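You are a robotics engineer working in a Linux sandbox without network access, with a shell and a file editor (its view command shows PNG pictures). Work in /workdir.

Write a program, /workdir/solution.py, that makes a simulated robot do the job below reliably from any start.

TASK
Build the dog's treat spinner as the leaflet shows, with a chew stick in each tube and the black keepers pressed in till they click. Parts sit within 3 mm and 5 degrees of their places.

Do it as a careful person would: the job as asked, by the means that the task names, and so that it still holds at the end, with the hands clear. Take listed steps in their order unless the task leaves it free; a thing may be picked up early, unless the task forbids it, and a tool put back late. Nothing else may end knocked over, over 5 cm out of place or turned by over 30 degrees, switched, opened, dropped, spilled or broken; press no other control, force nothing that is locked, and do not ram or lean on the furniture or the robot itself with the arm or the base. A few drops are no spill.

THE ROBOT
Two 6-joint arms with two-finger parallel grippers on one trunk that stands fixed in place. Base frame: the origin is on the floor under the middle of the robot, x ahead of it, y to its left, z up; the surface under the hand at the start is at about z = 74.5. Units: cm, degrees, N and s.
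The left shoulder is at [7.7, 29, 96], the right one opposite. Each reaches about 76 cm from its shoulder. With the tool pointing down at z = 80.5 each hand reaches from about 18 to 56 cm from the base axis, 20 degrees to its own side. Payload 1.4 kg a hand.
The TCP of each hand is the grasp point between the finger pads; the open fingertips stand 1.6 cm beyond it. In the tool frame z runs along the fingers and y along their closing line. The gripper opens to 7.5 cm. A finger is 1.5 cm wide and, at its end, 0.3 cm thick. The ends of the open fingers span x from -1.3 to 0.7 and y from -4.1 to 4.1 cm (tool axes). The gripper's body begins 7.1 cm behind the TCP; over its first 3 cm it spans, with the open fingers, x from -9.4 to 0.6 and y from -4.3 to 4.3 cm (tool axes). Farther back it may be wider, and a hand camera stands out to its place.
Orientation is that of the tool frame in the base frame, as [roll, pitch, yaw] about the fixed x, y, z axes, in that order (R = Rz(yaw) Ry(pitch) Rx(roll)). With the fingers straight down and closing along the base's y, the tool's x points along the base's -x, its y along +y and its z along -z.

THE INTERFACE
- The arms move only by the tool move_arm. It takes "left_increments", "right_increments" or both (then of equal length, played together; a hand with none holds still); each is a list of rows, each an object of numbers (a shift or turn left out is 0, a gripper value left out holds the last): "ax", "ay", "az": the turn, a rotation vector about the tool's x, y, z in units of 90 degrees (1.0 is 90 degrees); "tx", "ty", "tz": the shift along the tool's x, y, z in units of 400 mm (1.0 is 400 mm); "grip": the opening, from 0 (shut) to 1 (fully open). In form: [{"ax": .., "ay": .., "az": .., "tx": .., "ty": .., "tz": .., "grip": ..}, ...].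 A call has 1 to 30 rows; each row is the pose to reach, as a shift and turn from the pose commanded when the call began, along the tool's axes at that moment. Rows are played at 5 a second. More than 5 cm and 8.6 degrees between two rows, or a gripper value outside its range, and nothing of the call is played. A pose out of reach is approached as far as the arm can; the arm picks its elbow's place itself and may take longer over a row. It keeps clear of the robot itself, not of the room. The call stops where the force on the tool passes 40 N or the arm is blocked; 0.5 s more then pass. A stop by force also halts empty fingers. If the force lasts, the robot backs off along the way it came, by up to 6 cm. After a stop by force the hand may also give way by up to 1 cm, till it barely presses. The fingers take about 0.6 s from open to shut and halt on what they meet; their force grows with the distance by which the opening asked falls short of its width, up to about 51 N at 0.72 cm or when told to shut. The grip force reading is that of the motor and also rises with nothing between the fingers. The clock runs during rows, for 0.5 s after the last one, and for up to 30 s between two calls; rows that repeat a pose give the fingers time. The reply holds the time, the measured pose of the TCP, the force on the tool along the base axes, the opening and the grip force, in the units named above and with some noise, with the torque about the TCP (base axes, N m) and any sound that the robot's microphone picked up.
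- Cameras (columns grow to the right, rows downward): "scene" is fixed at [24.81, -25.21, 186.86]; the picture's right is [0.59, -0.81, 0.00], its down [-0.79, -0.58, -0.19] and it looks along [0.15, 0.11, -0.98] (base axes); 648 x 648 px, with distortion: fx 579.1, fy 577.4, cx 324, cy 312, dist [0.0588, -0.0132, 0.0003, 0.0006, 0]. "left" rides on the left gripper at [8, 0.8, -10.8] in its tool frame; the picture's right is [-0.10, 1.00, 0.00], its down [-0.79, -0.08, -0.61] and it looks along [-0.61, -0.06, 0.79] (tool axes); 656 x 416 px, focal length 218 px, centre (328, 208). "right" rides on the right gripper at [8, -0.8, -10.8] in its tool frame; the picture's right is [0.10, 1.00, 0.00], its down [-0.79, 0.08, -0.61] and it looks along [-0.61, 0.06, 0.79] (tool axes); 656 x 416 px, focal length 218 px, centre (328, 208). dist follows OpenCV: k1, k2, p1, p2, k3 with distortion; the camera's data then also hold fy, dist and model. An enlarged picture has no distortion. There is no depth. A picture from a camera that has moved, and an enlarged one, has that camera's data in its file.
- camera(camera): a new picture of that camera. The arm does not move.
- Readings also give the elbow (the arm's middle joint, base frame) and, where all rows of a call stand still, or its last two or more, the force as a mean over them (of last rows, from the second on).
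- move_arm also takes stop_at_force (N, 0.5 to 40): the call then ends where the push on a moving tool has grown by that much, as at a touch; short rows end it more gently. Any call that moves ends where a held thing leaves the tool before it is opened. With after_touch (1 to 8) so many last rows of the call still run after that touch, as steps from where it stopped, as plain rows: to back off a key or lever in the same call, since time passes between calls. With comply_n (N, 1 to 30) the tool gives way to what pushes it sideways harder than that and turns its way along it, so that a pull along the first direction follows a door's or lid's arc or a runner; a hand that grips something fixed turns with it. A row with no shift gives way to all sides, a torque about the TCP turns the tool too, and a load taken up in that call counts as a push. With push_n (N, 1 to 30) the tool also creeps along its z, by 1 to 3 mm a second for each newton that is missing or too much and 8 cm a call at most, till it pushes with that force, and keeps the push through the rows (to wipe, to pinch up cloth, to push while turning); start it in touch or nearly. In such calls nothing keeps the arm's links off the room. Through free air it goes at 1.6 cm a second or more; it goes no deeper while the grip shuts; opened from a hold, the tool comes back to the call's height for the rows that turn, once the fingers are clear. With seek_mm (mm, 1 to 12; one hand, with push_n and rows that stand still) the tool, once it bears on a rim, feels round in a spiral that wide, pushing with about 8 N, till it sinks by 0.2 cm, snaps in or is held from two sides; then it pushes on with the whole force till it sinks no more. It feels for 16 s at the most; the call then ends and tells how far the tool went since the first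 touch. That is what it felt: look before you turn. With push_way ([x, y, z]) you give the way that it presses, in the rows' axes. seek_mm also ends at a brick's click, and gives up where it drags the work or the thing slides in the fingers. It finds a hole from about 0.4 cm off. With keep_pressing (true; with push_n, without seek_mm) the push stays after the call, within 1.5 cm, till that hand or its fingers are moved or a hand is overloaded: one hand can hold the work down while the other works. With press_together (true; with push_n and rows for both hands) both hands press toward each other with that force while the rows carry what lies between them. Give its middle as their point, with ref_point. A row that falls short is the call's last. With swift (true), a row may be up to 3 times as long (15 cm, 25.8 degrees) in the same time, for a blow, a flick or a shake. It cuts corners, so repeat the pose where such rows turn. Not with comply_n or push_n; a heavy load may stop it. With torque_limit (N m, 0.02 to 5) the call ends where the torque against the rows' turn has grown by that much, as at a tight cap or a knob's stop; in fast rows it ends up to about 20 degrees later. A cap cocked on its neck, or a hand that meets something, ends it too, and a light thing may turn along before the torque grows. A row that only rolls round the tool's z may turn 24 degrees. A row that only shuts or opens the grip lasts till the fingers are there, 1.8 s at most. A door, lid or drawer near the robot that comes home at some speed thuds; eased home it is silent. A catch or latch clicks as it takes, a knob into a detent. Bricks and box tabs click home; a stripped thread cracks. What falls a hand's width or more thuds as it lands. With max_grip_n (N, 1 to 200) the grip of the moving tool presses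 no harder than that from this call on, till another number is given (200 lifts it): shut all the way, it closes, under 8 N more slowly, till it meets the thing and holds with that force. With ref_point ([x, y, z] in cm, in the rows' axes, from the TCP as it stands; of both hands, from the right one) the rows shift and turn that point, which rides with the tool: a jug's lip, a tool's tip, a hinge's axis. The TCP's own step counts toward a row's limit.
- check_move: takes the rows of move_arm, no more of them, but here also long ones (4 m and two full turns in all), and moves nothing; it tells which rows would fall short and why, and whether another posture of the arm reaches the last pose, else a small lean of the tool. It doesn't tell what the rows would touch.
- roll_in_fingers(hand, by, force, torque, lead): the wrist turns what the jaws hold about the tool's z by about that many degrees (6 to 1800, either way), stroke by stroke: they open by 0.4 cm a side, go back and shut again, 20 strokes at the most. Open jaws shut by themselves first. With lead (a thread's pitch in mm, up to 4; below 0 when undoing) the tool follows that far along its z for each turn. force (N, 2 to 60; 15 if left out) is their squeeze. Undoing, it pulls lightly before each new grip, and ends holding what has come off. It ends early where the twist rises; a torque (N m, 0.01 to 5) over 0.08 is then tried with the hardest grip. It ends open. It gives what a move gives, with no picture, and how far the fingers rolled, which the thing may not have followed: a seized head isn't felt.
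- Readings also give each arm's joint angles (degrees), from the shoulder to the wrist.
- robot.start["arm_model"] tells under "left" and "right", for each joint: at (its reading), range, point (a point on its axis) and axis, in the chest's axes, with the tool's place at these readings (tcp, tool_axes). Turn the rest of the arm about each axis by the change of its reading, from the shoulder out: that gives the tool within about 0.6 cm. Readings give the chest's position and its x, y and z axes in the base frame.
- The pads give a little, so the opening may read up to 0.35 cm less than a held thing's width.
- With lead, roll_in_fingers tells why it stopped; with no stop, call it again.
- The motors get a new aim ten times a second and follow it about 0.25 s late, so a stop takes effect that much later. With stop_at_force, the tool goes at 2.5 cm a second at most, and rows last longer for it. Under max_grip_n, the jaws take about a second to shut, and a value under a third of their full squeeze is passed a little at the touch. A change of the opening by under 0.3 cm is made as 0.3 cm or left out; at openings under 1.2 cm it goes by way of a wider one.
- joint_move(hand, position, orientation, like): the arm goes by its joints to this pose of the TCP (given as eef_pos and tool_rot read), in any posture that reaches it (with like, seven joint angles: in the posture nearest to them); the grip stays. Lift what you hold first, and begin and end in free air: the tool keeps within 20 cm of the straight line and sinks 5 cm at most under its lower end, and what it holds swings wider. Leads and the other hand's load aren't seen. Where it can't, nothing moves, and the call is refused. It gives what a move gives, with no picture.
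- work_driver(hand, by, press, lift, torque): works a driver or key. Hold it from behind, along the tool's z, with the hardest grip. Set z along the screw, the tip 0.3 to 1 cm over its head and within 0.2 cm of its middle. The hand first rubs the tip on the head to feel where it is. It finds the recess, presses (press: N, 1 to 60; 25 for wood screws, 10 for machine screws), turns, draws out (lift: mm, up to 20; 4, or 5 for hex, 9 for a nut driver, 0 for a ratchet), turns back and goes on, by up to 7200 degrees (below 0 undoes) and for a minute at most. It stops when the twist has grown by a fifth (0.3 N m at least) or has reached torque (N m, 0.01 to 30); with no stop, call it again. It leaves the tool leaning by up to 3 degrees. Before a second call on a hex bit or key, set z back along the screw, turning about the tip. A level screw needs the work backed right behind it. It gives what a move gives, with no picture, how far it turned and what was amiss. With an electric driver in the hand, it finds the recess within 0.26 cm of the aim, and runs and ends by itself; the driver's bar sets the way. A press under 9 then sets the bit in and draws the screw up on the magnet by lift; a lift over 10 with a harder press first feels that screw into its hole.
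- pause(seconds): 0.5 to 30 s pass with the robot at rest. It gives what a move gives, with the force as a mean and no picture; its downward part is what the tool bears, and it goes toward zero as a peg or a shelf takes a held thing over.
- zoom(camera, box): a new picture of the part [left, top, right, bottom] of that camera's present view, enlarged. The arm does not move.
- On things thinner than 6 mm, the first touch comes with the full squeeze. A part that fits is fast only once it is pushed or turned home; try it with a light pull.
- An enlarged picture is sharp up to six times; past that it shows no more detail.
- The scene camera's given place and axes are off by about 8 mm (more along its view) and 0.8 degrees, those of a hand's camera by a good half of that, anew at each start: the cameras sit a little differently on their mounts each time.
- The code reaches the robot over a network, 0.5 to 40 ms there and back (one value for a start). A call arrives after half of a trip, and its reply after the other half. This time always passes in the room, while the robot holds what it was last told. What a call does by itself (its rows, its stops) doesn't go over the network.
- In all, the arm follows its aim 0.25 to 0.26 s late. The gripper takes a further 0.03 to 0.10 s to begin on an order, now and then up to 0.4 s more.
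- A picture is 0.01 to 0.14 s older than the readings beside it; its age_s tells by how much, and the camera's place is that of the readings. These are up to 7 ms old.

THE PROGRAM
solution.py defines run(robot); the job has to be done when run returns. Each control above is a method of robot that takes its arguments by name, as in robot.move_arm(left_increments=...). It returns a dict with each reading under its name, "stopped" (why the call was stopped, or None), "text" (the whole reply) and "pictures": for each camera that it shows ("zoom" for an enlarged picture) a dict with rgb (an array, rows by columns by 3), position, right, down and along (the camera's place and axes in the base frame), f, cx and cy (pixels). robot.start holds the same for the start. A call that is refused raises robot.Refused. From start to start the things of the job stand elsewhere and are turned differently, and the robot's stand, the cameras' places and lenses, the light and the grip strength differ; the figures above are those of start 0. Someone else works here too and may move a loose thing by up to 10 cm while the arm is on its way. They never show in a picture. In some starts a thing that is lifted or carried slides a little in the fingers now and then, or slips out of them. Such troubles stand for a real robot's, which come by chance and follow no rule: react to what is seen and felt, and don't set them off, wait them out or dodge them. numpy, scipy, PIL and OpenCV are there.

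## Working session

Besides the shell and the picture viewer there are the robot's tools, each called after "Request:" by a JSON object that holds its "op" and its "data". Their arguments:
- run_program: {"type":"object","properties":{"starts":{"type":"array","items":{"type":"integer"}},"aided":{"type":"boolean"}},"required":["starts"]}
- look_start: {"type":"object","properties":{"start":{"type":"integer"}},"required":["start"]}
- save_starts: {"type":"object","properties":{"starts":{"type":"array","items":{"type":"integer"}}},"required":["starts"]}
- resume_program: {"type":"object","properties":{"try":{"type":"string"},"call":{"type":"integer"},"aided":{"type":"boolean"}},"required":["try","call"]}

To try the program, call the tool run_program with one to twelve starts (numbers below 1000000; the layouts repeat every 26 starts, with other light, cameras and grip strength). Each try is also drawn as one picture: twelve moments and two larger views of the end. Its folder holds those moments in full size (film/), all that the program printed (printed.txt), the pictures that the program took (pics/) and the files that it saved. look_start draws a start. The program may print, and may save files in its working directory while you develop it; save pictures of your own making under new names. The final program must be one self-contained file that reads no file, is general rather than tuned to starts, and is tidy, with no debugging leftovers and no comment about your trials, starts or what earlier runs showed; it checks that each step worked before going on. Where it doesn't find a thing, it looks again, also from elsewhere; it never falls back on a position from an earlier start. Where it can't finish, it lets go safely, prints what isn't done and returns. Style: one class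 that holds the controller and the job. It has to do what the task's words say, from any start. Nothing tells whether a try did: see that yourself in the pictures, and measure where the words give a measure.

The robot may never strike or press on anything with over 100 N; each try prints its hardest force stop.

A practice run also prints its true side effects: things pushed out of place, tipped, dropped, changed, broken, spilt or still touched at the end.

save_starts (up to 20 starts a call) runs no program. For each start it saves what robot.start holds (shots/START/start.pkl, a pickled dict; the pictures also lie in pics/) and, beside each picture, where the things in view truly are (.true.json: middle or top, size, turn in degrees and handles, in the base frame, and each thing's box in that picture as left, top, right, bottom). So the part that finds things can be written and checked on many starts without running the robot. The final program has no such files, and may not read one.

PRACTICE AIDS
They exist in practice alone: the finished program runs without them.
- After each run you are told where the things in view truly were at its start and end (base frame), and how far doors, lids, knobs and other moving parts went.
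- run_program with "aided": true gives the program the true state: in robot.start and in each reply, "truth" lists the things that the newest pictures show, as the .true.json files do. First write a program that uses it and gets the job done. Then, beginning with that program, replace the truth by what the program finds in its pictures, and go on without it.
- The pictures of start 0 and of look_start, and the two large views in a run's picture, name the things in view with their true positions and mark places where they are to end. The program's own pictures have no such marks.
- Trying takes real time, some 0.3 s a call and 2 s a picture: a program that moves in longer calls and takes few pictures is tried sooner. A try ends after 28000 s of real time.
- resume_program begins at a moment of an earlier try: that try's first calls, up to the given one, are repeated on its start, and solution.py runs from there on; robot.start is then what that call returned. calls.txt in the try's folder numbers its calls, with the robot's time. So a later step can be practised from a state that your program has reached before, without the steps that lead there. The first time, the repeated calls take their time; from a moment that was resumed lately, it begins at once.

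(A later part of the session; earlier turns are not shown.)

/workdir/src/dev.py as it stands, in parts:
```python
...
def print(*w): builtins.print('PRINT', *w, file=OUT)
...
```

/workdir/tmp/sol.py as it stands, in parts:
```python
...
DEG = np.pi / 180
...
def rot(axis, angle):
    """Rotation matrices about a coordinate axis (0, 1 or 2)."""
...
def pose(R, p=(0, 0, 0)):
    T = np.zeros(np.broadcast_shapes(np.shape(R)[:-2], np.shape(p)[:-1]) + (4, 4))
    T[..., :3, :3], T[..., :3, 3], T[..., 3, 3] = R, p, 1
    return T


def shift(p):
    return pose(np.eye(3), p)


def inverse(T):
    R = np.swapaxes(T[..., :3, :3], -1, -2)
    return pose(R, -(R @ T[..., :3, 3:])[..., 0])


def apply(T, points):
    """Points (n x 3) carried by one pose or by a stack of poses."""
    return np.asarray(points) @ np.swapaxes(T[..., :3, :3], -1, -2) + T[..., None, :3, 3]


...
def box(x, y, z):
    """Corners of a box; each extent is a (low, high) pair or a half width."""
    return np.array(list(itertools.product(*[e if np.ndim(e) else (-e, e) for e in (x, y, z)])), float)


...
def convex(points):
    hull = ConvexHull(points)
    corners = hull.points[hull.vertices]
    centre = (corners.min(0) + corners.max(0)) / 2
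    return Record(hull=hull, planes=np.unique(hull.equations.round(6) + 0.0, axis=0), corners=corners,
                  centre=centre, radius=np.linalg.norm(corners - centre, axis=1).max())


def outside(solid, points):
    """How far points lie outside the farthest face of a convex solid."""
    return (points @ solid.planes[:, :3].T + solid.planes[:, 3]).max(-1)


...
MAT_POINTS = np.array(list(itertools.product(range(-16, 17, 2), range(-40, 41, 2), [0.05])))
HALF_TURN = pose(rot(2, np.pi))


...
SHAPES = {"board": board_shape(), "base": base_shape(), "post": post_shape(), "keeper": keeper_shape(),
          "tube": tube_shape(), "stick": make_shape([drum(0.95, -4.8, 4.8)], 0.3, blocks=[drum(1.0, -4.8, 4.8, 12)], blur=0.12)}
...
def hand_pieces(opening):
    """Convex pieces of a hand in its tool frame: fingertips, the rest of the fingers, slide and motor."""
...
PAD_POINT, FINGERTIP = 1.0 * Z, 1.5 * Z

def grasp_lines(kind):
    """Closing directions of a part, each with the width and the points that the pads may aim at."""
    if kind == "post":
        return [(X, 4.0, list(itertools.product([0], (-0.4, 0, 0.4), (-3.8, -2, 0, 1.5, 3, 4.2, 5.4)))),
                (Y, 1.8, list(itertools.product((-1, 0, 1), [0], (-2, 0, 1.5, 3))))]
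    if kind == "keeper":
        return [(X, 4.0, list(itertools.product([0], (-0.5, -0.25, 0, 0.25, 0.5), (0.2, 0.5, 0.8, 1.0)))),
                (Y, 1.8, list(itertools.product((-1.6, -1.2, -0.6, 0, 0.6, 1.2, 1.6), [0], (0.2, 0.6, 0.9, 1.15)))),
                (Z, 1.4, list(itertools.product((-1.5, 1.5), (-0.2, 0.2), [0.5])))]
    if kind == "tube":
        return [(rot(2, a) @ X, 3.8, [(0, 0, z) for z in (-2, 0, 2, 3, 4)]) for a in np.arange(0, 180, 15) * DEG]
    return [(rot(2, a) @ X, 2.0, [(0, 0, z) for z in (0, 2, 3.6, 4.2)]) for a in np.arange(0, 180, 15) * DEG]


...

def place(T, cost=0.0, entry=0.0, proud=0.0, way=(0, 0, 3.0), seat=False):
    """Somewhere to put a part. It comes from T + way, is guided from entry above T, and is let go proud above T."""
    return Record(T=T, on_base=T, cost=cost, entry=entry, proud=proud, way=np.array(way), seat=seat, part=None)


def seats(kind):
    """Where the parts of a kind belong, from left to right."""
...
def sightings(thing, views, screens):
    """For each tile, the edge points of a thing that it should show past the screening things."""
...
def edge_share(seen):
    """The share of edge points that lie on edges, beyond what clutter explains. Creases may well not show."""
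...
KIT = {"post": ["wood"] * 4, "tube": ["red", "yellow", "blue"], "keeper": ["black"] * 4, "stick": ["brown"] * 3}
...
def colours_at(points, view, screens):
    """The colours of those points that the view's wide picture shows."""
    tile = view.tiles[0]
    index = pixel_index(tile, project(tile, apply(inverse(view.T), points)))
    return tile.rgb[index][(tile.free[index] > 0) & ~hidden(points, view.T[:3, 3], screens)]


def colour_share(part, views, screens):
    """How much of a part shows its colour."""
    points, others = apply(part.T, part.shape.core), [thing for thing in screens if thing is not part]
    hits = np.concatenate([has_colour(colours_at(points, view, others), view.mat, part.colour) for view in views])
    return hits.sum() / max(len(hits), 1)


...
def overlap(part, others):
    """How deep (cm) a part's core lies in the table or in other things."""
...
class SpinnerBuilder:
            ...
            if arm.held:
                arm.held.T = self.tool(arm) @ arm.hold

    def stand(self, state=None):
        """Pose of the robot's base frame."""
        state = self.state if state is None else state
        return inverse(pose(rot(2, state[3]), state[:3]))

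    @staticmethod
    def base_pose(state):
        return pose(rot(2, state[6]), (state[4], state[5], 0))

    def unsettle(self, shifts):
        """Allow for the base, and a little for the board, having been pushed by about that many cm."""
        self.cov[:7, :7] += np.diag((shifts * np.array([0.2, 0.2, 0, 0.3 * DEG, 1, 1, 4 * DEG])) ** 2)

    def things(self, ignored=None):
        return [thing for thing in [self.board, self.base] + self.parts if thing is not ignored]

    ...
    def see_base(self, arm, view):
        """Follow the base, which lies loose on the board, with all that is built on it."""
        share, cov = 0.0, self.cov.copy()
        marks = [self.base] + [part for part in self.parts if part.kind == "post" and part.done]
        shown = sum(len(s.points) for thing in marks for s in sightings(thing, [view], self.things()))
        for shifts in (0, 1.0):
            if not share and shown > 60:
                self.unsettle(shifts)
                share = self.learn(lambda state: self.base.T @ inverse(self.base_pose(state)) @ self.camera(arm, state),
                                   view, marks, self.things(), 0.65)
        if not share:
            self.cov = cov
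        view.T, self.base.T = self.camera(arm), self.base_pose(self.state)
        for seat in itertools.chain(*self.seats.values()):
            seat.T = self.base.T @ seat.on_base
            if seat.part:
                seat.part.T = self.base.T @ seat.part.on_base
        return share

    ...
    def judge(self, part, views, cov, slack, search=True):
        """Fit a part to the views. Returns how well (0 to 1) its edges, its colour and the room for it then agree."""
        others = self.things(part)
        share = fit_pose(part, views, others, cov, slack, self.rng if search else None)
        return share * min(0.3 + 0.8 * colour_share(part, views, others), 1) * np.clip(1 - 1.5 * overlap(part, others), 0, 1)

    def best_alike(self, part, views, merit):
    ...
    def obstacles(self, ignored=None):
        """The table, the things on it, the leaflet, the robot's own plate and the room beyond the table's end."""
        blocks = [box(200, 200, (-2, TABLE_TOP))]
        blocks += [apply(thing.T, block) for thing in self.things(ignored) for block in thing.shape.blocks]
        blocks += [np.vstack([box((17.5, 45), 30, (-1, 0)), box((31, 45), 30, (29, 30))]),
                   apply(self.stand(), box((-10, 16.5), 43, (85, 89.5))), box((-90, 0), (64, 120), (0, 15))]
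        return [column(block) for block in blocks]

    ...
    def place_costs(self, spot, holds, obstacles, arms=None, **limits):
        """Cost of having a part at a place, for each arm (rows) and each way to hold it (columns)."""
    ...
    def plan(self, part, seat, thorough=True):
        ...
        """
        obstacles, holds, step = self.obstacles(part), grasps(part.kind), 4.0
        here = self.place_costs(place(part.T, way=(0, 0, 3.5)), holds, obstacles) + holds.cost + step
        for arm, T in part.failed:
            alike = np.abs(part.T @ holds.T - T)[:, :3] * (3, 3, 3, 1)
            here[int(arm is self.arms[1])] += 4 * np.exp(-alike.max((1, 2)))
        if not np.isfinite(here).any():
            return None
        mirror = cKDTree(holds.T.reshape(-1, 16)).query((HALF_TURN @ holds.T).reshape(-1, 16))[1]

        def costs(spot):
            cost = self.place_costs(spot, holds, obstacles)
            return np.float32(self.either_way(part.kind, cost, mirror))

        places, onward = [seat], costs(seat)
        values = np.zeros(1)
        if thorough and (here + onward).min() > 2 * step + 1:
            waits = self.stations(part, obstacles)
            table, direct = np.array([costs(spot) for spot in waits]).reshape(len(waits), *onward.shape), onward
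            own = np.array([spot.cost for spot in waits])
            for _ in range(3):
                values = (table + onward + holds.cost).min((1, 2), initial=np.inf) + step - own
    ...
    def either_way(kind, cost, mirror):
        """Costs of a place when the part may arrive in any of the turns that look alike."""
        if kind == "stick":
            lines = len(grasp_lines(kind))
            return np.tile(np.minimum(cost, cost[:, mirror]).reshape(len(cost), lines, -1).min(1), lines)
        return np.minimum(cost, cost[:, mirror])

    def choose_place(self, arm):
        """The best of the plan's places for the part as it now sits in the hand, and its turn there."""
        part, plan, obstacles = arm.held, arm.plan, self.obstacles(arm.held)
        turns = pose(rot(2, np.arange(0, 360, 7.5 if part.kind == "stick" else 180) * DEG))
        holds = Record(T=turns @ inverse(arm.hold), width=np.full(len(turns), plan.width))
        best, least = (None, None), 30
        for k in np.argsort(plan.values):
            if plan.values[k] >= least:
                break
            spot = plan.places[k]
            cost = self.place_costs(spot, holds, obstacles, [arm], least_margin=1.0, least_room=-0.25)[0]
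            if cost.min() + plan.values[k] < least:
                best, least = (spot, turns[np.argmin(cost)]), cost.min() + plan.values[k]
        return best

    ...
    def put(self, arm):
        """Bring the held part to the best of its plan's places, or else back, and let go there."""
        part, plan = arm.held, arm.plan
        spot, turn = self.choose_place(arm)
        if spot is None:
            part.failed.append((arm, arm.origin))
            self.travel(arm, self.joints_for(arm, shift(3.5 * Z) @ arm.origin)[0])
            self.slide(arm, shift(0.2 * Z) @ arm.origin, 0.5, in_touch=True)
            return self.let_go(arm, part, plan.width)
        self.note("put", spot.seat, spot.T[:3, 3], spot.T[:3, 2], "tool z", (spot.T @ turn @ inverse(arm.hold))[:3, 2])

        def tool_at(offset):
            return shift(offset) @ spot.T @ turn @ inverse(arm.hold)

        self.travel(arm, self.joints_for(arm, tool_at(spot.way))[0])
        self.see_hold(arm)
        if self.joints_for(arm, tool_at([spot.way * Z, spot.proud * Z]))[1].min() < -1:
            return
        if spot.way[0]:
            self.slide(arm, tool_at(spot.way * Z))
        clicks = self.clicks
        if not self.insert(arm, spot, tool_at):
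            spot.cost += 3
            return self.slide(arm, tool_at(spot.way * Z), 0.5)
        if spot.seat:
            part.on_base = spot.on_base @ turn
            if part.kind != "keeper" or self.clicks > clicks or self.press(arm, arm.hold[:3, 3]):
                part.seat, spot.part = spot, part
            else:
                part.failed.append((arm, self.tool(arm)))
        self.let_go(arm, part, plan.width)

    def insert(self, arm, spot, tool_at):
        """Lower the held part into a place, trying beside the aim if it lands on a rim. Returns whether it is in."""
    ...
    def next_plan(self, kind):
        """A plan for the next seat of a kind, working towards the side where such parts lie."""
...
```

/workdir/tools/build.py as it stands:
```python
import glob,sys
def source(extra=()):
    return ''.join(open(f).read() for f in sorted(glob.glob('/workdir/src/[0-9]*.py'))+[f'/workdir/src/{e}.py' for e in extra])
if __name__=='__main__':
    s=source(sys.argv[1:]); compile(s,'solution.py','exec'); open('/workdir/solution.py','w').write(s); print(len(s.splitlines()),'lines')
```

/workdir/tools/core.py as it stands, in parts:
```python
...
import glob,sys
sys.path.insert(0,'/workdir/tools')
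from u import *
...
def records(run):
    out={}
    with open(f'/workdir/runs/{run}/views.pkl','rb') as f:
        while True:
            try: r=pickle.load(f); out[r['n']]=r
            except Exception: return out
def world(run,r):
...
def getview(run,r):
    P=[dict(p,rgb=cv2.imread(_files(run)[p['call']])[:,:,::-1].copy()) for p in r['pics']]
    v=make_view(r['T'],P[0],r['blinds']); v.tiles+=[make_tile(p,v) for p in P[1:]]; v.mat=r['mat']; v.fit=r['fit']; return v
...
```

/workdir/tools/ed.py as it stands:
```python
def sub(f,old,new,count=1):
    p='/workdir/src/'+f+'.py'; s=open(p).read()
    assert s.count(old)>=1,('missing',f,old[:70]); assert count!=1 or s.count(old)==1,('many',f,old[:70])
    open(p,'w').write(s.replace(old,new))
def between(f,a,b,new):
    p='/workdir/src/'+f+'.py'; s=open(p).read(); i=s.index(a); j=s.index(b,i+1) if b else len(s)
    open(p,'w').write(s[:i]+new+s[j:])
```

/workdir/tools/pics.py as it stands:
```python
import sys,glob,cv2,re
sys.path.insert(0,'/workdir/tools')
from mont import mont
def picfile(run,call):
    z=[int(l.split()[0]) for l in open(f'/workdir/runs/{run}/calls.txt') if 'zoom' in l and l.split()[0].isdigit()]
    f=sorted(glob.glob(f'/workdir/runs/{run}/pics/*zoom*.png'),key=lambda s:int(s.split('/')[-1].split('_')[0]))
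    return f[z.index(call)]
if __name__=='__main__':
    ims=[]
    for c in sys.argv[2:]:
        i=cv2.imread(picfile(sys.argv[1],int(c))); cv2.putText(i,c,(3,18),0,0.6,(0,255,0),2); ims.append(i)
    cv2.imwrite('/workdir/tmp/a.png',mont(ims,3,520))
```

View /workdir/tmp/a.png

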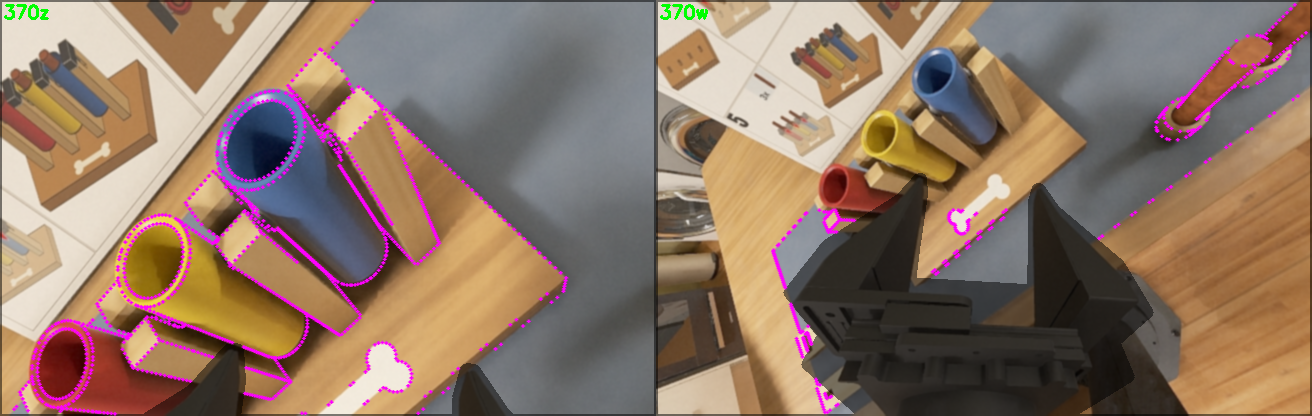

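```bash
cd /workdir && cat > tmp/e.py <<'E'
import sys; sys.path.insert(0,'/workdir/tools')
from core import *
np.set_printoptions(precision=2,suppress=True,linewidth=200)
for run,n in (('016_start0',370),('016_start1',549),('016_start3',418),('016_start0',379),('016_start0',425)):
    R=records(run); r=R[n]; b,arm=world(run,r); v=getview(run,r)
    for p in b.parts+([Record(kind='tube',colour='blue',shape=SHAPES['tube'],T=b.seats['tube'][2].T)] if n in(379,425) else []):
        if p.kind=='tube':
            c=colours_at(apply(p.T,p.shape.core),v,b.things(p))
            tone = np.log((c + 8) / (v.mat + 8)) @ np.array([[1, 0, -1], [-0.5, 1, -0.5], [1 / 3] * 3]).T
            if len(c): print(run,n,p.colour,round(edge_share(sightings(p,[v],b.things())),2),round(colour_share(p,[v],b.things()),2),round(overlap(p,b.things(p)),2),np.percentile(tone,[10,50,90],axis=0).T.round(2).tolist())
E
python3 tmp/e.py; grep -n -A8 "DRAG" runs/016_start1/log.txt | grep -E "DRAG|track" | cut -c1-160; grep "post wood" runs/016_start1/log.txt | awk '$0 ~ / 0\.[5-9][0-9]* \[[^]]*\] \[/' | cut -c1-140 | head -30
```

```text
016_start0 370 red 0.41 0.9 -0.35 [[1.29, 1.55, 1.8], [-0.65, -0.43, -0.16], [-1.36, -0.8, -0.65]]
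016_start0 370 yellow 0.49 0.89 -0.35 [[1.42, 1.72, 1.99], [0.26, 0.49, 0.59], [-1.05, -0.33, -0.08]]
016_start0 370 blue 0.63 0.5 -0.35 [[-0.92, -0.34, 0.21], [-0.09, -0.06, -0.01], [-0.89, -0.62, -0.28]]
016_start1 549 yellow 0.37 0.93 -0.35 [[1.52, 1.78, 1.96], [0.38, 0.5, 0.64], [-1.16, -0.32, -0.23]]
016_start1 549 blue 0.64 0.5 -0.35 [[-0.75, -0.31, 0.25], [-0.08, -0.05, -0.01], [-1.05, -0.62, -0.36]]
016_start1 549 red 0.51 0.79 -0.35 [[1.25, 1.58, 1.7], [-0.51, -0.35, 0.04], [-1.54, -0.95, -0.73]]
016_start3 418 red 0.49 0.85 -0.35 [[1.3, 1.59, 1.75], [-0.5, -0.39, -0.09], [-1.39, -0.83, -0.53]]
016_start3 418 yellow 0.21 0.85 -0.35 [[1.5, 1.77, 1.99], [0.25, 0.49, 0.63], [-1.24, -0.44, -0.23]]
016_start3 418 blue 0.6 0.51 -0.35 [[-0.73, -0.32, 0.23], [-0.1, -0.06, -0.02], [-1.06, -0.7, -0.41]]
016_start0 379 red 0.69 0.59 -0.35 [[0.24, 1.19, 1.6], [-0.36, -0.25, 0.07], [-1.17, -0.88, 0.42]]
016_start0 379 yellow 0.77 0.68 -0.35 [[0.73, 1.53, 2.36], [0.07, 0.43, 0.76], [-1.43, -0.6, 0.21]]
016_start0 379 blue 0.9 0.58 -0.35 [[-0.92, -0.45, 0.32], [-0.12, -0.06, 0.01], [-1.78, -0.46, -0.05]]
016_start0 425 red 0.72 0.17 -0.35 [[1.09, 1.22, 1.56], [-0.16, -0.04, 0.03], [-0.64, -0.37, -0.24]]
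016_start0 425 yellow 0.83 0.66 -0.35 [[1.17, 1.48, 2.21], [0.27, 0.34, 0.69], [-0.97, -0.42, 0.01]]
016_start0 425 blue 0.46 0.45 -0.35 [[-0.91, -0.28, 0.45], [-0.12, -0.07, 0.02], [-1.7, -0.41, -0.06]]
241:229 DRAG post left [-2.14 16.67  1.77] [-2.47  2.47  0.  ] [ 0.  0. -1.]
243-232 track post 0.89 [-0.    0.01  0.02  1.64 -0.16 -0.2 ]
255:245 DRAG post left [-2.33 16.66  1.74] [3.5 0.  0. ] [ 0.  0. -1.]
257-249 track post 0.88 [-0.01 -0.01 -0.02  0.11  0.27 -0.04]
270:263 DRAG post left [-1.86 16.56  1.76] [-2.47  2.47  0.  ] [ 0.  0. -1.]
272-266 track post 0.9 [ 0.01  0.01  0.01  0.78  0.12 -0.09]
284:279 DRAG post left [-2.25 16.52  1.78] [-1.34  3.23  0.  ] [ 0.  0. -1.]
286-282 track post 0.89 [ 0.    0.01 -0.02  1.1  -0.02 -0.09]
316:315 DRAG post left [-3.94 16.54  1.79] [1.34 3.23 0.  ] [ 0.  0. -1.]
318-318 track post 0.88 [-0.01  0.01 -0.01  0.53 -0.53  0.04]
332:331 DRAG post left [-3.83 16.8   1.77] [3.5 0.  0. ] [ 0.  0. -1.]
334-335 track post 0.92 [-0.01  0.04  0.06  1.23 -0.32  0.07]
348:349 DRAG post left [-3.3  16.85  1.88] [-2.47  2.47  0.  ] [ 0.  0. -1.]
350-352 track post 0.88 [ 0.01  0.02 -0.02  0.59  0.19 -0.03]
33 post wood 0.73 [ 4.  37.4  0.8] 0.89 [ 4.14 37.55  0.92] [ 0.    1.   -0.01]
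33 post wood 0.67 [-14.   25.    2.4] 0.87 [-14.05  24.84   1.87] [-0.    1.   -0.01]
33 post wood 0.66 [-15.6  -5.    0.8] 0.93 [-15.55  -4.82   0.84] [ 0.    1.   -0.01]
33 post wood 0.65 [-2.  16.6  1.6] 0.85 [-2.15 16.67  1.66] [-0.45  0.89 -0.02]
263 post wood 0.68 [-1.6 16.7  1.6] 0.91 [-1.86 16.56  1.76] [-0.45  0.89 -0.01]
315 post wood 0.68 [-3.7 16.3  0.8] 0.89 [-3.94 16.54  1.79] [-0.46  0.89 -0.  ]
331 post wood 0.68 [-3.8 16.6  0.8] 0.93 [-3.83 16.8   1.77] [-0.47  0.88 -0.  ]
349 post wood 0.7 [-3.1 16.8  1.6] 0.9 [-3.3  16.85  1.88] [-0.51  0.86 -0.01]
365 post wood 0.66 [-4.6 16.5  1.6] 0.89 [-4.39 16.51  1.85] [-0.52  0.85 -0.  ]
```

```bash
cd /workdir && cat tools/ed.py && cat > tmp/p.py <<'E'
import sys; sys.path.insert(0,'/workdir/tools')
from ed import *
between('25_grasps','def grasp_lines(kind):','def place(T,','''def like_turns(kind):
    """The turns that leave a part as it is."""
    if kind == "stick":
        return pose(np.array([rot(2, a * DEG) @ rot(0, b * DEG) for b in (0, 180) for a in range(0, 360, 15)]))
    return pose(rot(2, [0, np.pi]))


def grasp_lines(kind):
    """Closing directions of a part, each with the width, the points that the pads may aim at, and a cost."""
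    def points(*axes):
        return np.array(list(itertools.product(*axes)), float)

    if kind == "post":
        along = (-3.8, -2, 0, 1.5, 3, 4.2, 5.4)
        return [(X, 4.0, points([0], (-0.4, 0, 0.4), along), 0), (Y, 1.8, points((-1, 0, 1), [0], (-2, 0, 1.5, 3)), 0),
                (X, 4.0, points([0], (-0.95, 0.95), (-2, 0, 2)), 4), (X, 2.8, points([0], [0], (-5.5, -5.9)), 4),
                *((rot(2, a * DEG) @ X, 4.4, points([0], [0], along), 6) for a in (-24, 24))]
    if kind == "keeper":
        return [(X, 4.0, points([0], (-0.5, -0.25, 0, 0.25, 0.5), (0.2, 0.5, 0.8, 1.0)), 0),
                (Y, 1.8, points((-1.6, -1.2, -0.6, 0, 0.6, 1.2, 1.6), [0], (0.2, 0.6, 0.9, 1.15)), 0),
                *((line, 1.4, points([1.5], (-0.2, 0.2), [0.5]), 0) for line in (Z, -Z))]
    if kind == "tube":
        return [(rot(2, a * DEG) @ X, 3.8, points([0], [0], (-2, 0, 2, 3, 4)), 0) for a in range(0, 180, 15)]
    return [(X, 2.0, points([0], [0], (0, 2, 3.6, 4.2)), 0)]


@functools.lru_cache(None)
def grasps(kind):
    """All ways to hold a part: tool poses in its frame, widths, and costs that grow as the pads get less of it.

    They come in equal groups, one for each of the part's like turns.
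    """
    shape = SHAPES[kind]
    pad = np.array([(x, 0, z) for x in np.arange(-1.3, 0.6, 0.2) for z in np.arange(-0.7, 1.6, 0.2) if x - z > -2.2])
    poses, widths, costs = [], [], []
    for line, width, aims, cost in grasp_lines(kind):
        across = Z if line[2] == 0 else X
        R = np.c_[np.cross(line, across), line, across] @ rot(1, np.arange(0, 360, 5 if kind == "keeper" else 10) * DEG)
        T = pose(R[:, None], aims - R[:, None] @ PAD_POINT).reshape(-1, 4, 4)
        touch = apply(T, pad)
        block = min(shape.blocks, key=lambda block: abs(np.ptp(block @ line) - width))
        share = (outside(convex(block), touch) < 0).mean(1)
        if kind in ("tube", "stick"):
            share = 2 * ((np.hypot(touch[..., 0], touch[..., 1]) < 0.3) & (np.abs(touch[..., 2]) < 4.7)).mean(1)
        fits = share > (0.07 if cost else 0.13)
        skin = apply(inverse(T), shape.skin)
        for k, piece in enumerate(hand_pieces(width) + [box((-1.5, 10), 2, (-13.5, -10.5))]):
            near = outside(convex(piece), skin) < (1.0 if k >= 6 else 0.25 if cost else 0.6)
            fits &= ~(near & ((np.abs(skin[..., 1]) > width / 2 + 0.05) | (k >= 6))).any(1)
        if kind == "tube" and abs(line[1]) > 0.6:
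            fits &= (apply(T, [PAD_POINT])[:, 0, 2] > 2.5) & (T[:, 2, 2] < 0)
        lever = np.linalg.norm(apply(T, [PAD_POINT])[:, 0], axis=1)
        poses.append(T[fits])
        widths.append(np.full(fits.sum(), width))
        costs.append((cost + 3 * np.exp(-share / 0.15) + 0.04 * lever)[fits])
    turns = like_turns(kind)
    return Record(T=(turns[:, None] @ np.concatenate(poses)).reshape(-1, 4, 4),
                  width=np.tile(np.concatenate(widths), len(turns)), cost=np.tile(np.concatenate(costs), len(turns)))


''')
sub('20_shapes','HALF_TURN = pose(rot(2, np.pi))\n','')
sub('70_plan','''        mirror = cKDTree(holds.T.reshape(-1, 16)).query((HALF_TURN @ holds.T).reshape(-1, 16))[1]

        def costs(spot):
            cost = self.place_costs(spot, holds, obstacles)
            return np.float32(self.either_way(part.kind, cost, mirror))
''','''
        def costs(spot):
            """The part may arrive in any of its like turns."""
            cost = self.place_costs(spot, holds, obstacles).reshape(2, len(like_turns(part.kind)), -1)
            return np.float32(np.tile(cost.min(1), cost.shape[1]))
''')
between('70_plan','    @staticmethod\n    def either_way','    def choose_place','')
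sub('70_plan','turns = pose(rot(2, np.arange(0, 360, 7.5 if part.kind == "stick" else 180) * DEG))','turns = like_turns(part.kind)')
sub('70_plan','''"""The best of the plan's places for the part as it now sits in the hand, and its turn there."""''','''"""The best of the plan's places for the part as it now sits in the hand, and the like hold that goes with it."""''')
sub('70_plan','best, least = (None, None), 30','best, least = (None, arm.hold), 30')
sub('70_plan','(spot, turns[np.argmin(cost)])','(spot, inverse(holds.T[np.argmin(cost)]))')
sub('80_act','spot, turn = self.choose_place(arm)','spot, arm.hold = self.choose_place(arm)')
sub('80_act','(spot.T @ turn @ inverse(arm.hold))[:3, 2])','(spot.T @ inverse(arm.hold))[:3, 2])')
sub('80_act','shift(offset) @ spot.T @ turn @ inverse(arm.hold)','shift(offset) @ spot.T @ inverse(arm.hold)')
sub('80_act','            part.on_base = spot.on_base @ turn\n','')
sub('50_see','''                seat.part.T = self.base.T @ seat.part.on_base
''','''                seat.part.T = seat.T
''')
sub('60_find','''        return share * min(0.3 + 0.8 * colour_share(part, views, others), 1) * np.clip(1 - 1.5 * overlap(part, others), 0, 1)
''','''        colour = colour_share(part, views, others) * (2 if part.kind == "tube" else 1)  # Tubes mirror what is near them.
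        return share * min(0.3 + 0.8 * colour, 1) * np.clip(1 - 1.5 * overlap(part, others), 0, 1)
''')
E
python3 tmp/p.py && python3 tools/build.py dev && cat > tmp/e.py <<'E'
import sys,time; sys.path.insert(0,'/workdir/tools')
from core import *
np.set_printoptions(precision=2,suppress=True,linewidth=200)
for k in KIT: g=grasps(k); print(k,len(g.T),collections.Counter(zip(g.width.tolist(),(g.cost>4).tolist())))
g=grasps('post'); 
for T,c in zip(g.T[g.width==2.8][:40],g.cost[g.width==2.8]): print(T[:3,2],T[:3,0],apply(T,[PAD_POINT]),round(c,1))
for run,n,kind in (('016_start1',229,'post'),('016_start3',139,'post'),('016_start3',677,'stick'),('016_start1',743,'stick')):
    R=records(run); r=R[n]; b,arm=world(run,r); t=time.time()
    plan=b.next_plan(kind)
    if plan: T=plan.part.T@plan.grasp; print(run,kind,plan.arm.name,round(plan.cost,1),plan.width,T[:3,2],T[:3,0],apply(plan.grasp,[PAD_POINT]),time.time()-t)
    else: print(run,'none')
E
python3 tmp/e.py
```

```text
def sub(f,old,new,count=1):
    p='/workdir/src/'+f+'.py'; s=open(p).read()
    assert s.count(old)>=1,('missing',f,old[:70]); assert count!=1 or s.count(old)==1,('many',f,old[:70])
    open(p,'w').write(s.replace(old,new))
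def between(f,a,b,new):
    p='/workdir/src/'+f+'.py'; s=open(p).read(); i=s.index(a); j=s.index(b,i+1) if b else len(s)
    open(p,'w').write(s[:i]+new+s[j:])
1709 lines
post 3018 Counter({(4.0, False): 1196, (4.4, True): 772, (1.8, False): 640, (4.0, True): 346, (2.8, True): 64})
tube 1700 Counter({(3.8, False): 1700})
keeper 7018 Counter({(1.8, False): 4032, (4.0, False): 2880, (1.4, False): 106})
stick 5856 Counter({(2.0, False): 5856})
[0. 0. 1.] [ 0. -1.  0.] [[ 0.   0.  -5.5]] 4.6
[0. 0. 1.] [ 0. -1.  0.] [[ 0.   0.  -5.9]] 4.9
[ 0.   -0.17  0.98] [ 0.   -0.98 -0.17] [[ 0.   0.  -5.5]] 4.5
[ 0.   -0.17  0.98] [ 0.   -0.98 -0.17] [[ 0.   0.  -5.9]] 4.8
[ 0.   -0.34  0.94] [ 0.   -0.94 -0.34] [[ 0.   0.  -5.5]] 4.5
[ 0.   -0.34  0.94] [ 0.   -0.94 -0.34] [[ 0.   0.  -5.9]] 4.8
[ 0.   -0.5   0.87] [ 0.   -0.87 -0.5 ] [[ 0.   0.  -5.5]] 4.5
[ 0.   -0.5   0.87] [ 0.   -0.87 -0.5 ] [[ 0.   0.  -5.9]] 4.8
[ 0.   -0.64  0.77] [ 0.   -0.77 -0.64] [[ 0.   0.  -5.5]] 4.5
[ 0.   -0.64  0.77] [ 0.   -0.77 -0.64] [[ 0.   0.  -5.9]] 4.8
[ 0.   -0.77  0.64] [ 0.   -0.64 -0.77] [[ 0.   0.  -5.9]] 4.7
[ 0.   -0.87  0.5 ] [ 0.   -0.5  -0.87] [[ 0.   0.  -5.9]] 4.7
[ 0.    0.94 -0.34] [0.   0.34 0.94] [[ 0.   0.  -5.9]] 4.8
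[ 0.    0.98 -0.17] [0.   0.17 0.98] [[ 0.   0.  -5.9]] 4.8
[ 0.  1. -0.] [0. 0. 1.] [[ 0.   0.  -5.5]] 4.6
[ 0.  1. -0.] [0. 0. 1.] [[ 0.   0.  -5.9]] 4.9
[0.   0.98 0.17] [ 0.   -0.17  0.98] [[ 0.   0.  -5.5]] 4.5
[0.   0.98 0.17] [ 0.   -0.17  0.98] [[ 0.   0.  -5.9]] 4.8
[0.   0.94 0.34] [ 0.   -0.34  0.94] [[ 0.   0.  -5.5]] 4.5
[0.   0.94 0.34] [ 0.   -0.34  0.94] [[ 0.   0.  -5.9]] 4.9
[0.   0.87 0.5 ] [ 0.   -0.5   0.87] [[ 0.   0.  -5.5]] 4.5
[0.   0.87 0.5 ] [ 0.   -0.5   0.87] [[ 0.   0.  -5.9]] 4.9
[0.   0.77 0.64] [ 0.   -0.64  0.77] [[ 0.   0.  -5.5]] 4.5
[0.   0.77 0.64] [ 0.   -0.64  0.77] [[ 0.   0.  -5.9]] 4.8
[0.   0.64 0.77] [ 0.   -0.77  0.64] [[ 0.   0.  -5.5]] 4.5
[0.   0.64 0.77] [ 0.   -0.77  0.64] [[ 0.   0.  -5.9]] 4.8
[0.   0.5  0.87] [ 0.   -0.87  0.5 ] [[ 0.   0.  -5.5]] 4.5
[0.   0.5  0.87] [ 0.   -0.87  0.5 ] [[ 0.   0.  -5.9]] 4.9
[0.   0.34 0.94] [ 0.   -0.94  0.34] [[ 0.   0.  -5.5]] 4.5
[0.   0.34 0.94] [ 0.   -0.94  0.34] [[ 0.   0.  -5.9]] 4.9
[0.   0.17 0.98] [ 0.   -0.98  0.17] [[ 0.   0.  -5.5]] 4.5
[0.   0.17 0.98] [ 0.   -0.98  0.17] [[ 0.   0.  -5.9]] 4.8
[0. 0. 1.] [0. 1. 0.] [[ 0.   0.  -5.5]] 4.6
[0. 0. 1.] [0. 1. 0.] [[ 0.   0.  -5.9]] 4.9
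[0.   0.17 0.98] [ 0.    0.98 -0.17] [[ 0.   0.  -5.5]] 4.5
[0.   0.17 0.98] [ 0.    0.98 -0.17] [[ 0.   0.  -5.9]] 4.8
[0.   0.34 0.94] [ 0.    0.94 -0.34] [[ 0.   0.  -5.5]] 4.5
[0.   0.34 0.94] [ 0.    0.94 -0.34] [[ 0.   0.  -5.9]] 4.8
[0.   0.5  0.87] [ 0.    0.87 -0.5 ] [[ 0.   0.  -5.5]] 4.5
[0.   0.5  0.87] [ 0.    0.87 -0.5 ] [[ 0.   0.  -5.9]] 4.8
016_start1 post left 14.0 2.8 [ 0.34  0.44 -0.83] [-0.94  0.13 -0.31] [[ 0.   0.  -5.9]] 1.9681580066680908
016_start3 post left 13.7 4.0 [-0. -0. -1.] [ 0.01 -1.    0.  ] [[0.   0.95 0.  ]] 2.2109930515289307
016_start3 none
016_start1 none
```

```bash
cd /workdir && cat > tmp/e.py <<'E'
import sys,time; sys.path.insert(0,'/workdir/tools')
from core import *
np.set_printoptions(precision=2,suppress=True,linewidth=200)
for run,n,kind in (('016_start3',677,'stick'),('016_start1',743,'stick')):
    R=records(run); r=R[n]; b,arm=world(run,r); t=time.time(); g=grasps('stick')
    print([(p.kind,p.T[:3,3].round(1),p.T[2,2].round(1)) for p in b.parts if p.kind=='stick'])
    for p in b.parts:
        if p.kind=='stick':
            ob=b.obstacles(p); here=b.place_costs(place(p.T,way=(0,0,3.5)),g,ob); print('here',np.isfinite(here).sum(1),here.min(1))
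    for s in b.seats['stick']:
      for pr in (0.4,0.6,0.8,1.0):
        s.proud=pr
        c=b.place_costs(s,g,ob); k=c.min(0).argmin(); print(pr,np.isfinite(c).sum(1),c.min(1),g.T[k][:3,2],g.T[k][:3,0],apply(g.T[k],[PAD_POINT]))
n=len(g.T)//48
for T,c in zip(g.T[:n],g.cost):
    if apply(T,[PAD_POINT])[0,2]>4: print(T[:3,2],T[:3,0],round(c,1))
E
python3 tmp/e.py; ls; ls start0 start0/pics
```

```text
[('stick', array([-12.5, -35. ,   4.9]), np.float64(1.0)), ('stick', array([-12.5, -28. ,   5. ]), np.float64(1.0)), ('stick', array([-12.4, -21. ,   4.8]), np.float64(1.0))]
here [ 46 724] [0.02 0.  ]
here [137 608] [0. 0.]
here [319 652] [0. 0.]
0.4 [0 0] [inf inf] [0. 0. 1.] [ 0. -1.  0.] [[0. 0. 0.]]
0.6 [68 21] [0.71 5.01] [ 0.24 -0.24 -0.94] [-0.66  0.66 -0.34] [[0.  0.  4.2]]
0.8 [70 22] [0.47 4.74] [ 0.24 -0.24 -0.94] [-0.66  0.66 -0.34] [[0.  0.  4.2]]
1.0 [74 25] [0.29 4.69] [ 0.3  -0.17 -0.94] [-0.81  0.47 -0.34] [[0.  0.  4.2]]
0.4 [0 0] [inf inf] [0. 0. 1.] [ 0. -1.  0.] [[0. 0. 0.]]
0.6 [64 39] [0.94 3.54] [ 0.24 -0.24 -0.94] [-0.66  0.66 -0.34] [[0.  0.  4.2]]
0.8 [62 40] [0.56 1.85] [-0.   -0.5  -0.87] [-0.   -0.87  0.5 ] [[0.  0.  4.2]]
1.0 [64 43] [0.38 1.38] [-0.   -0.5  -0.87] [-0.   -0.87  0.5 ] [[0.  0.  4.2]]
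0.4 [0 0] [inf inf] [0. 0. 1.] [ 0. -1.  0.] [[0. 0. 0.]]
0.6 [43 51] [1.93 2.16] [ 0.25 -0.43 -0.87] [-0.43  0.75 -0.5 ] [[0.  0.  4.2]]
0.8 [45 51] [1.73 1.99] [ 0.25 -0.43 -0.87] [-0.43  0.75 -0.5 ] [[0.  0.  4.2]]
1.0 [49 58] [0.75 1.91] [ 0.56  0.32 -0.77] [0.66 0.38 0.64] [[0.  0.  4.2]]
[('stick', array([-12.5, -21. ,   4.8]), np.float64(1.0)), ('stick', array([-12.4, -35.1,   4.8]), np.float64(1.0)), ('stick', array([-12.5, -28. ,   4.8]), np.float64(1.0))]
here [168 696] [0. 0.]
here [ 14 723] [0.19 0.  ]
here [ 56 585] [0. 0.]
0.4 [0 0] [inf inf] [0. 0. 1.] [ 0. -1.  0.] [[0. 0. 0.]]
0.6 [56 22] [1.76 5.04] [-0.   -0.5  -0.87] [-0.   -0.87  0.5 ] [[0.  0.  4.2]]
0.8 [57 23] [1.01 4.76] [-0.   -0.64 -0.77] [-0.   -0.77  0.64] [[0.  0.  4.2]]
1.0 [65 26] [0.52 4.71] [-0.   -0.64 -0.77] [-0.   -0.77  0.64] [[0.  0.  4.2]]
0.4 [0 0] [inf inf] [0. 0. 1.] [ 0. -1.  0.] [[0. 0. 0.]]
0.6 [45 42] [1.71 3.57] [-0.   -0.5  -0.87] [-0.   -0.87  0.5 ] [[0.  0.  4.2]]
0.8 [44 42] [1.33 3.31] [-0.   -0.5  -0.87] [-0.   -0.87  0.5 ] [[0.  0.  4.2]]
1.0 [49 43] [0.75 3.25] [ 0.56  0.32 -0.77] [0.66 0.38 0.64] [[0.  0.  4.2]]
0.4 [0 0] [inf inf] [0. 0. 1.] [ 0. -1.  0.] [[0. 0. 0.]]
0.6 [29 51] [3.72 1.31] [ 0.    0.5  -0.87] [0.   0.87 0.5 ] [[0.  0.  4.2]]
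0.8 [30 52] [3.49 0.81] [ 0.    0.5  -0.87] [0.   0.87 0.5 ] [[0.  0.  4.2]]
1.0 [33 61] [3.45 0.62] [ 0.    0.5  -0.87] [0.   0.87 0.5 ] [[0.  0.  4.2]]
[ 0.   -0.5   0.87] [ 0.   -0.87 -0.5 ] 0.3
[ 0.   -0.64  0.77] [ 0.   -0.77 -0.64] 0.4
[ 0.   -0.77  0.64] [ 0.   -0.64 -0.77] 0.4
[ 0.   -0.87  0.5 ] [ 0.   -0.5  -0.87] 0.6
[ 0.   -0.94  0.34] [ 0.   -0.34 -0.94] 0.6
[ 0.   -0.98  0.17] [ 0.   -0.17 -0.98] 0.6
[ 0. -1.  0.] [ 0. -0. -1.] 0.7
[ 0.   -0.98 -0.17] [ 0.    0.17 -0.98] 0.6
[ 0.   -0.94 -0.34] [ 0.    0.34 -0.94] 0.6
[ 0.   -0.87 -0.5 ] [ 0.    0.5  -0.87] 0.6
[ 0.   -0.77 -0.64] [ 0.    0.64 -0.77] 0.5
[ 0.   -0.64 -0.77] [ 0.    0.77 -0.64] 0.5
[ 0.   -0.5  -0.87] [ 0.    0.87 -0.5 ] 0.6
[ 0.   -0.34 -0.94] [ 0.    0.94 -0.34] 0.6
[ 0.   -0.17 -0.98] [ 0.    0.98 -0.17] 0.6
[ 0. -0. -1.] [ 0.  1. -0.] 0.7
[ 0.    0.17 -0.98] [0.   0.98 0.17] 0.6
[ 0.    0.34 -0.94] [0.   0.94 0.34] 0.6
[ 0.    0.5  -0.87] [0.   0.87 0.5 ] 0.6
[ 0.    0.64 -0.77] [0.   0.77 0.64] 0.5
[ 0.    0.77 -0.64] [0.   0.64 0.77] 0.4
[ 0.    0.87 -0.5 ] [0.   0.5  0.87] 0.5
[ 0.    0.94 -0.34] [0.   0.34 0.94] 0.4
[ 0.    0.98 -0.17] [0.   0.17 0.98] 0.4
[ 0.  1. -0.] [0. 0. 1.] 0.3
[0.   0.98 0.17] [ 0.   -0.17  0.98] 0.3
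[0.   0.94 0.34] [ 0.   -0.34  0.94] 0.2
[0.   0.87 0.5 ] [ 0.   -0.5   0.87] 0.2
pics
runs
shots
solution.py
src
start0
tmp
tools
start0:
pics

start0/pics:
000_left.json
000_left.png
000_right.json
000_right.png
000_scene.json
000_scene.png
```

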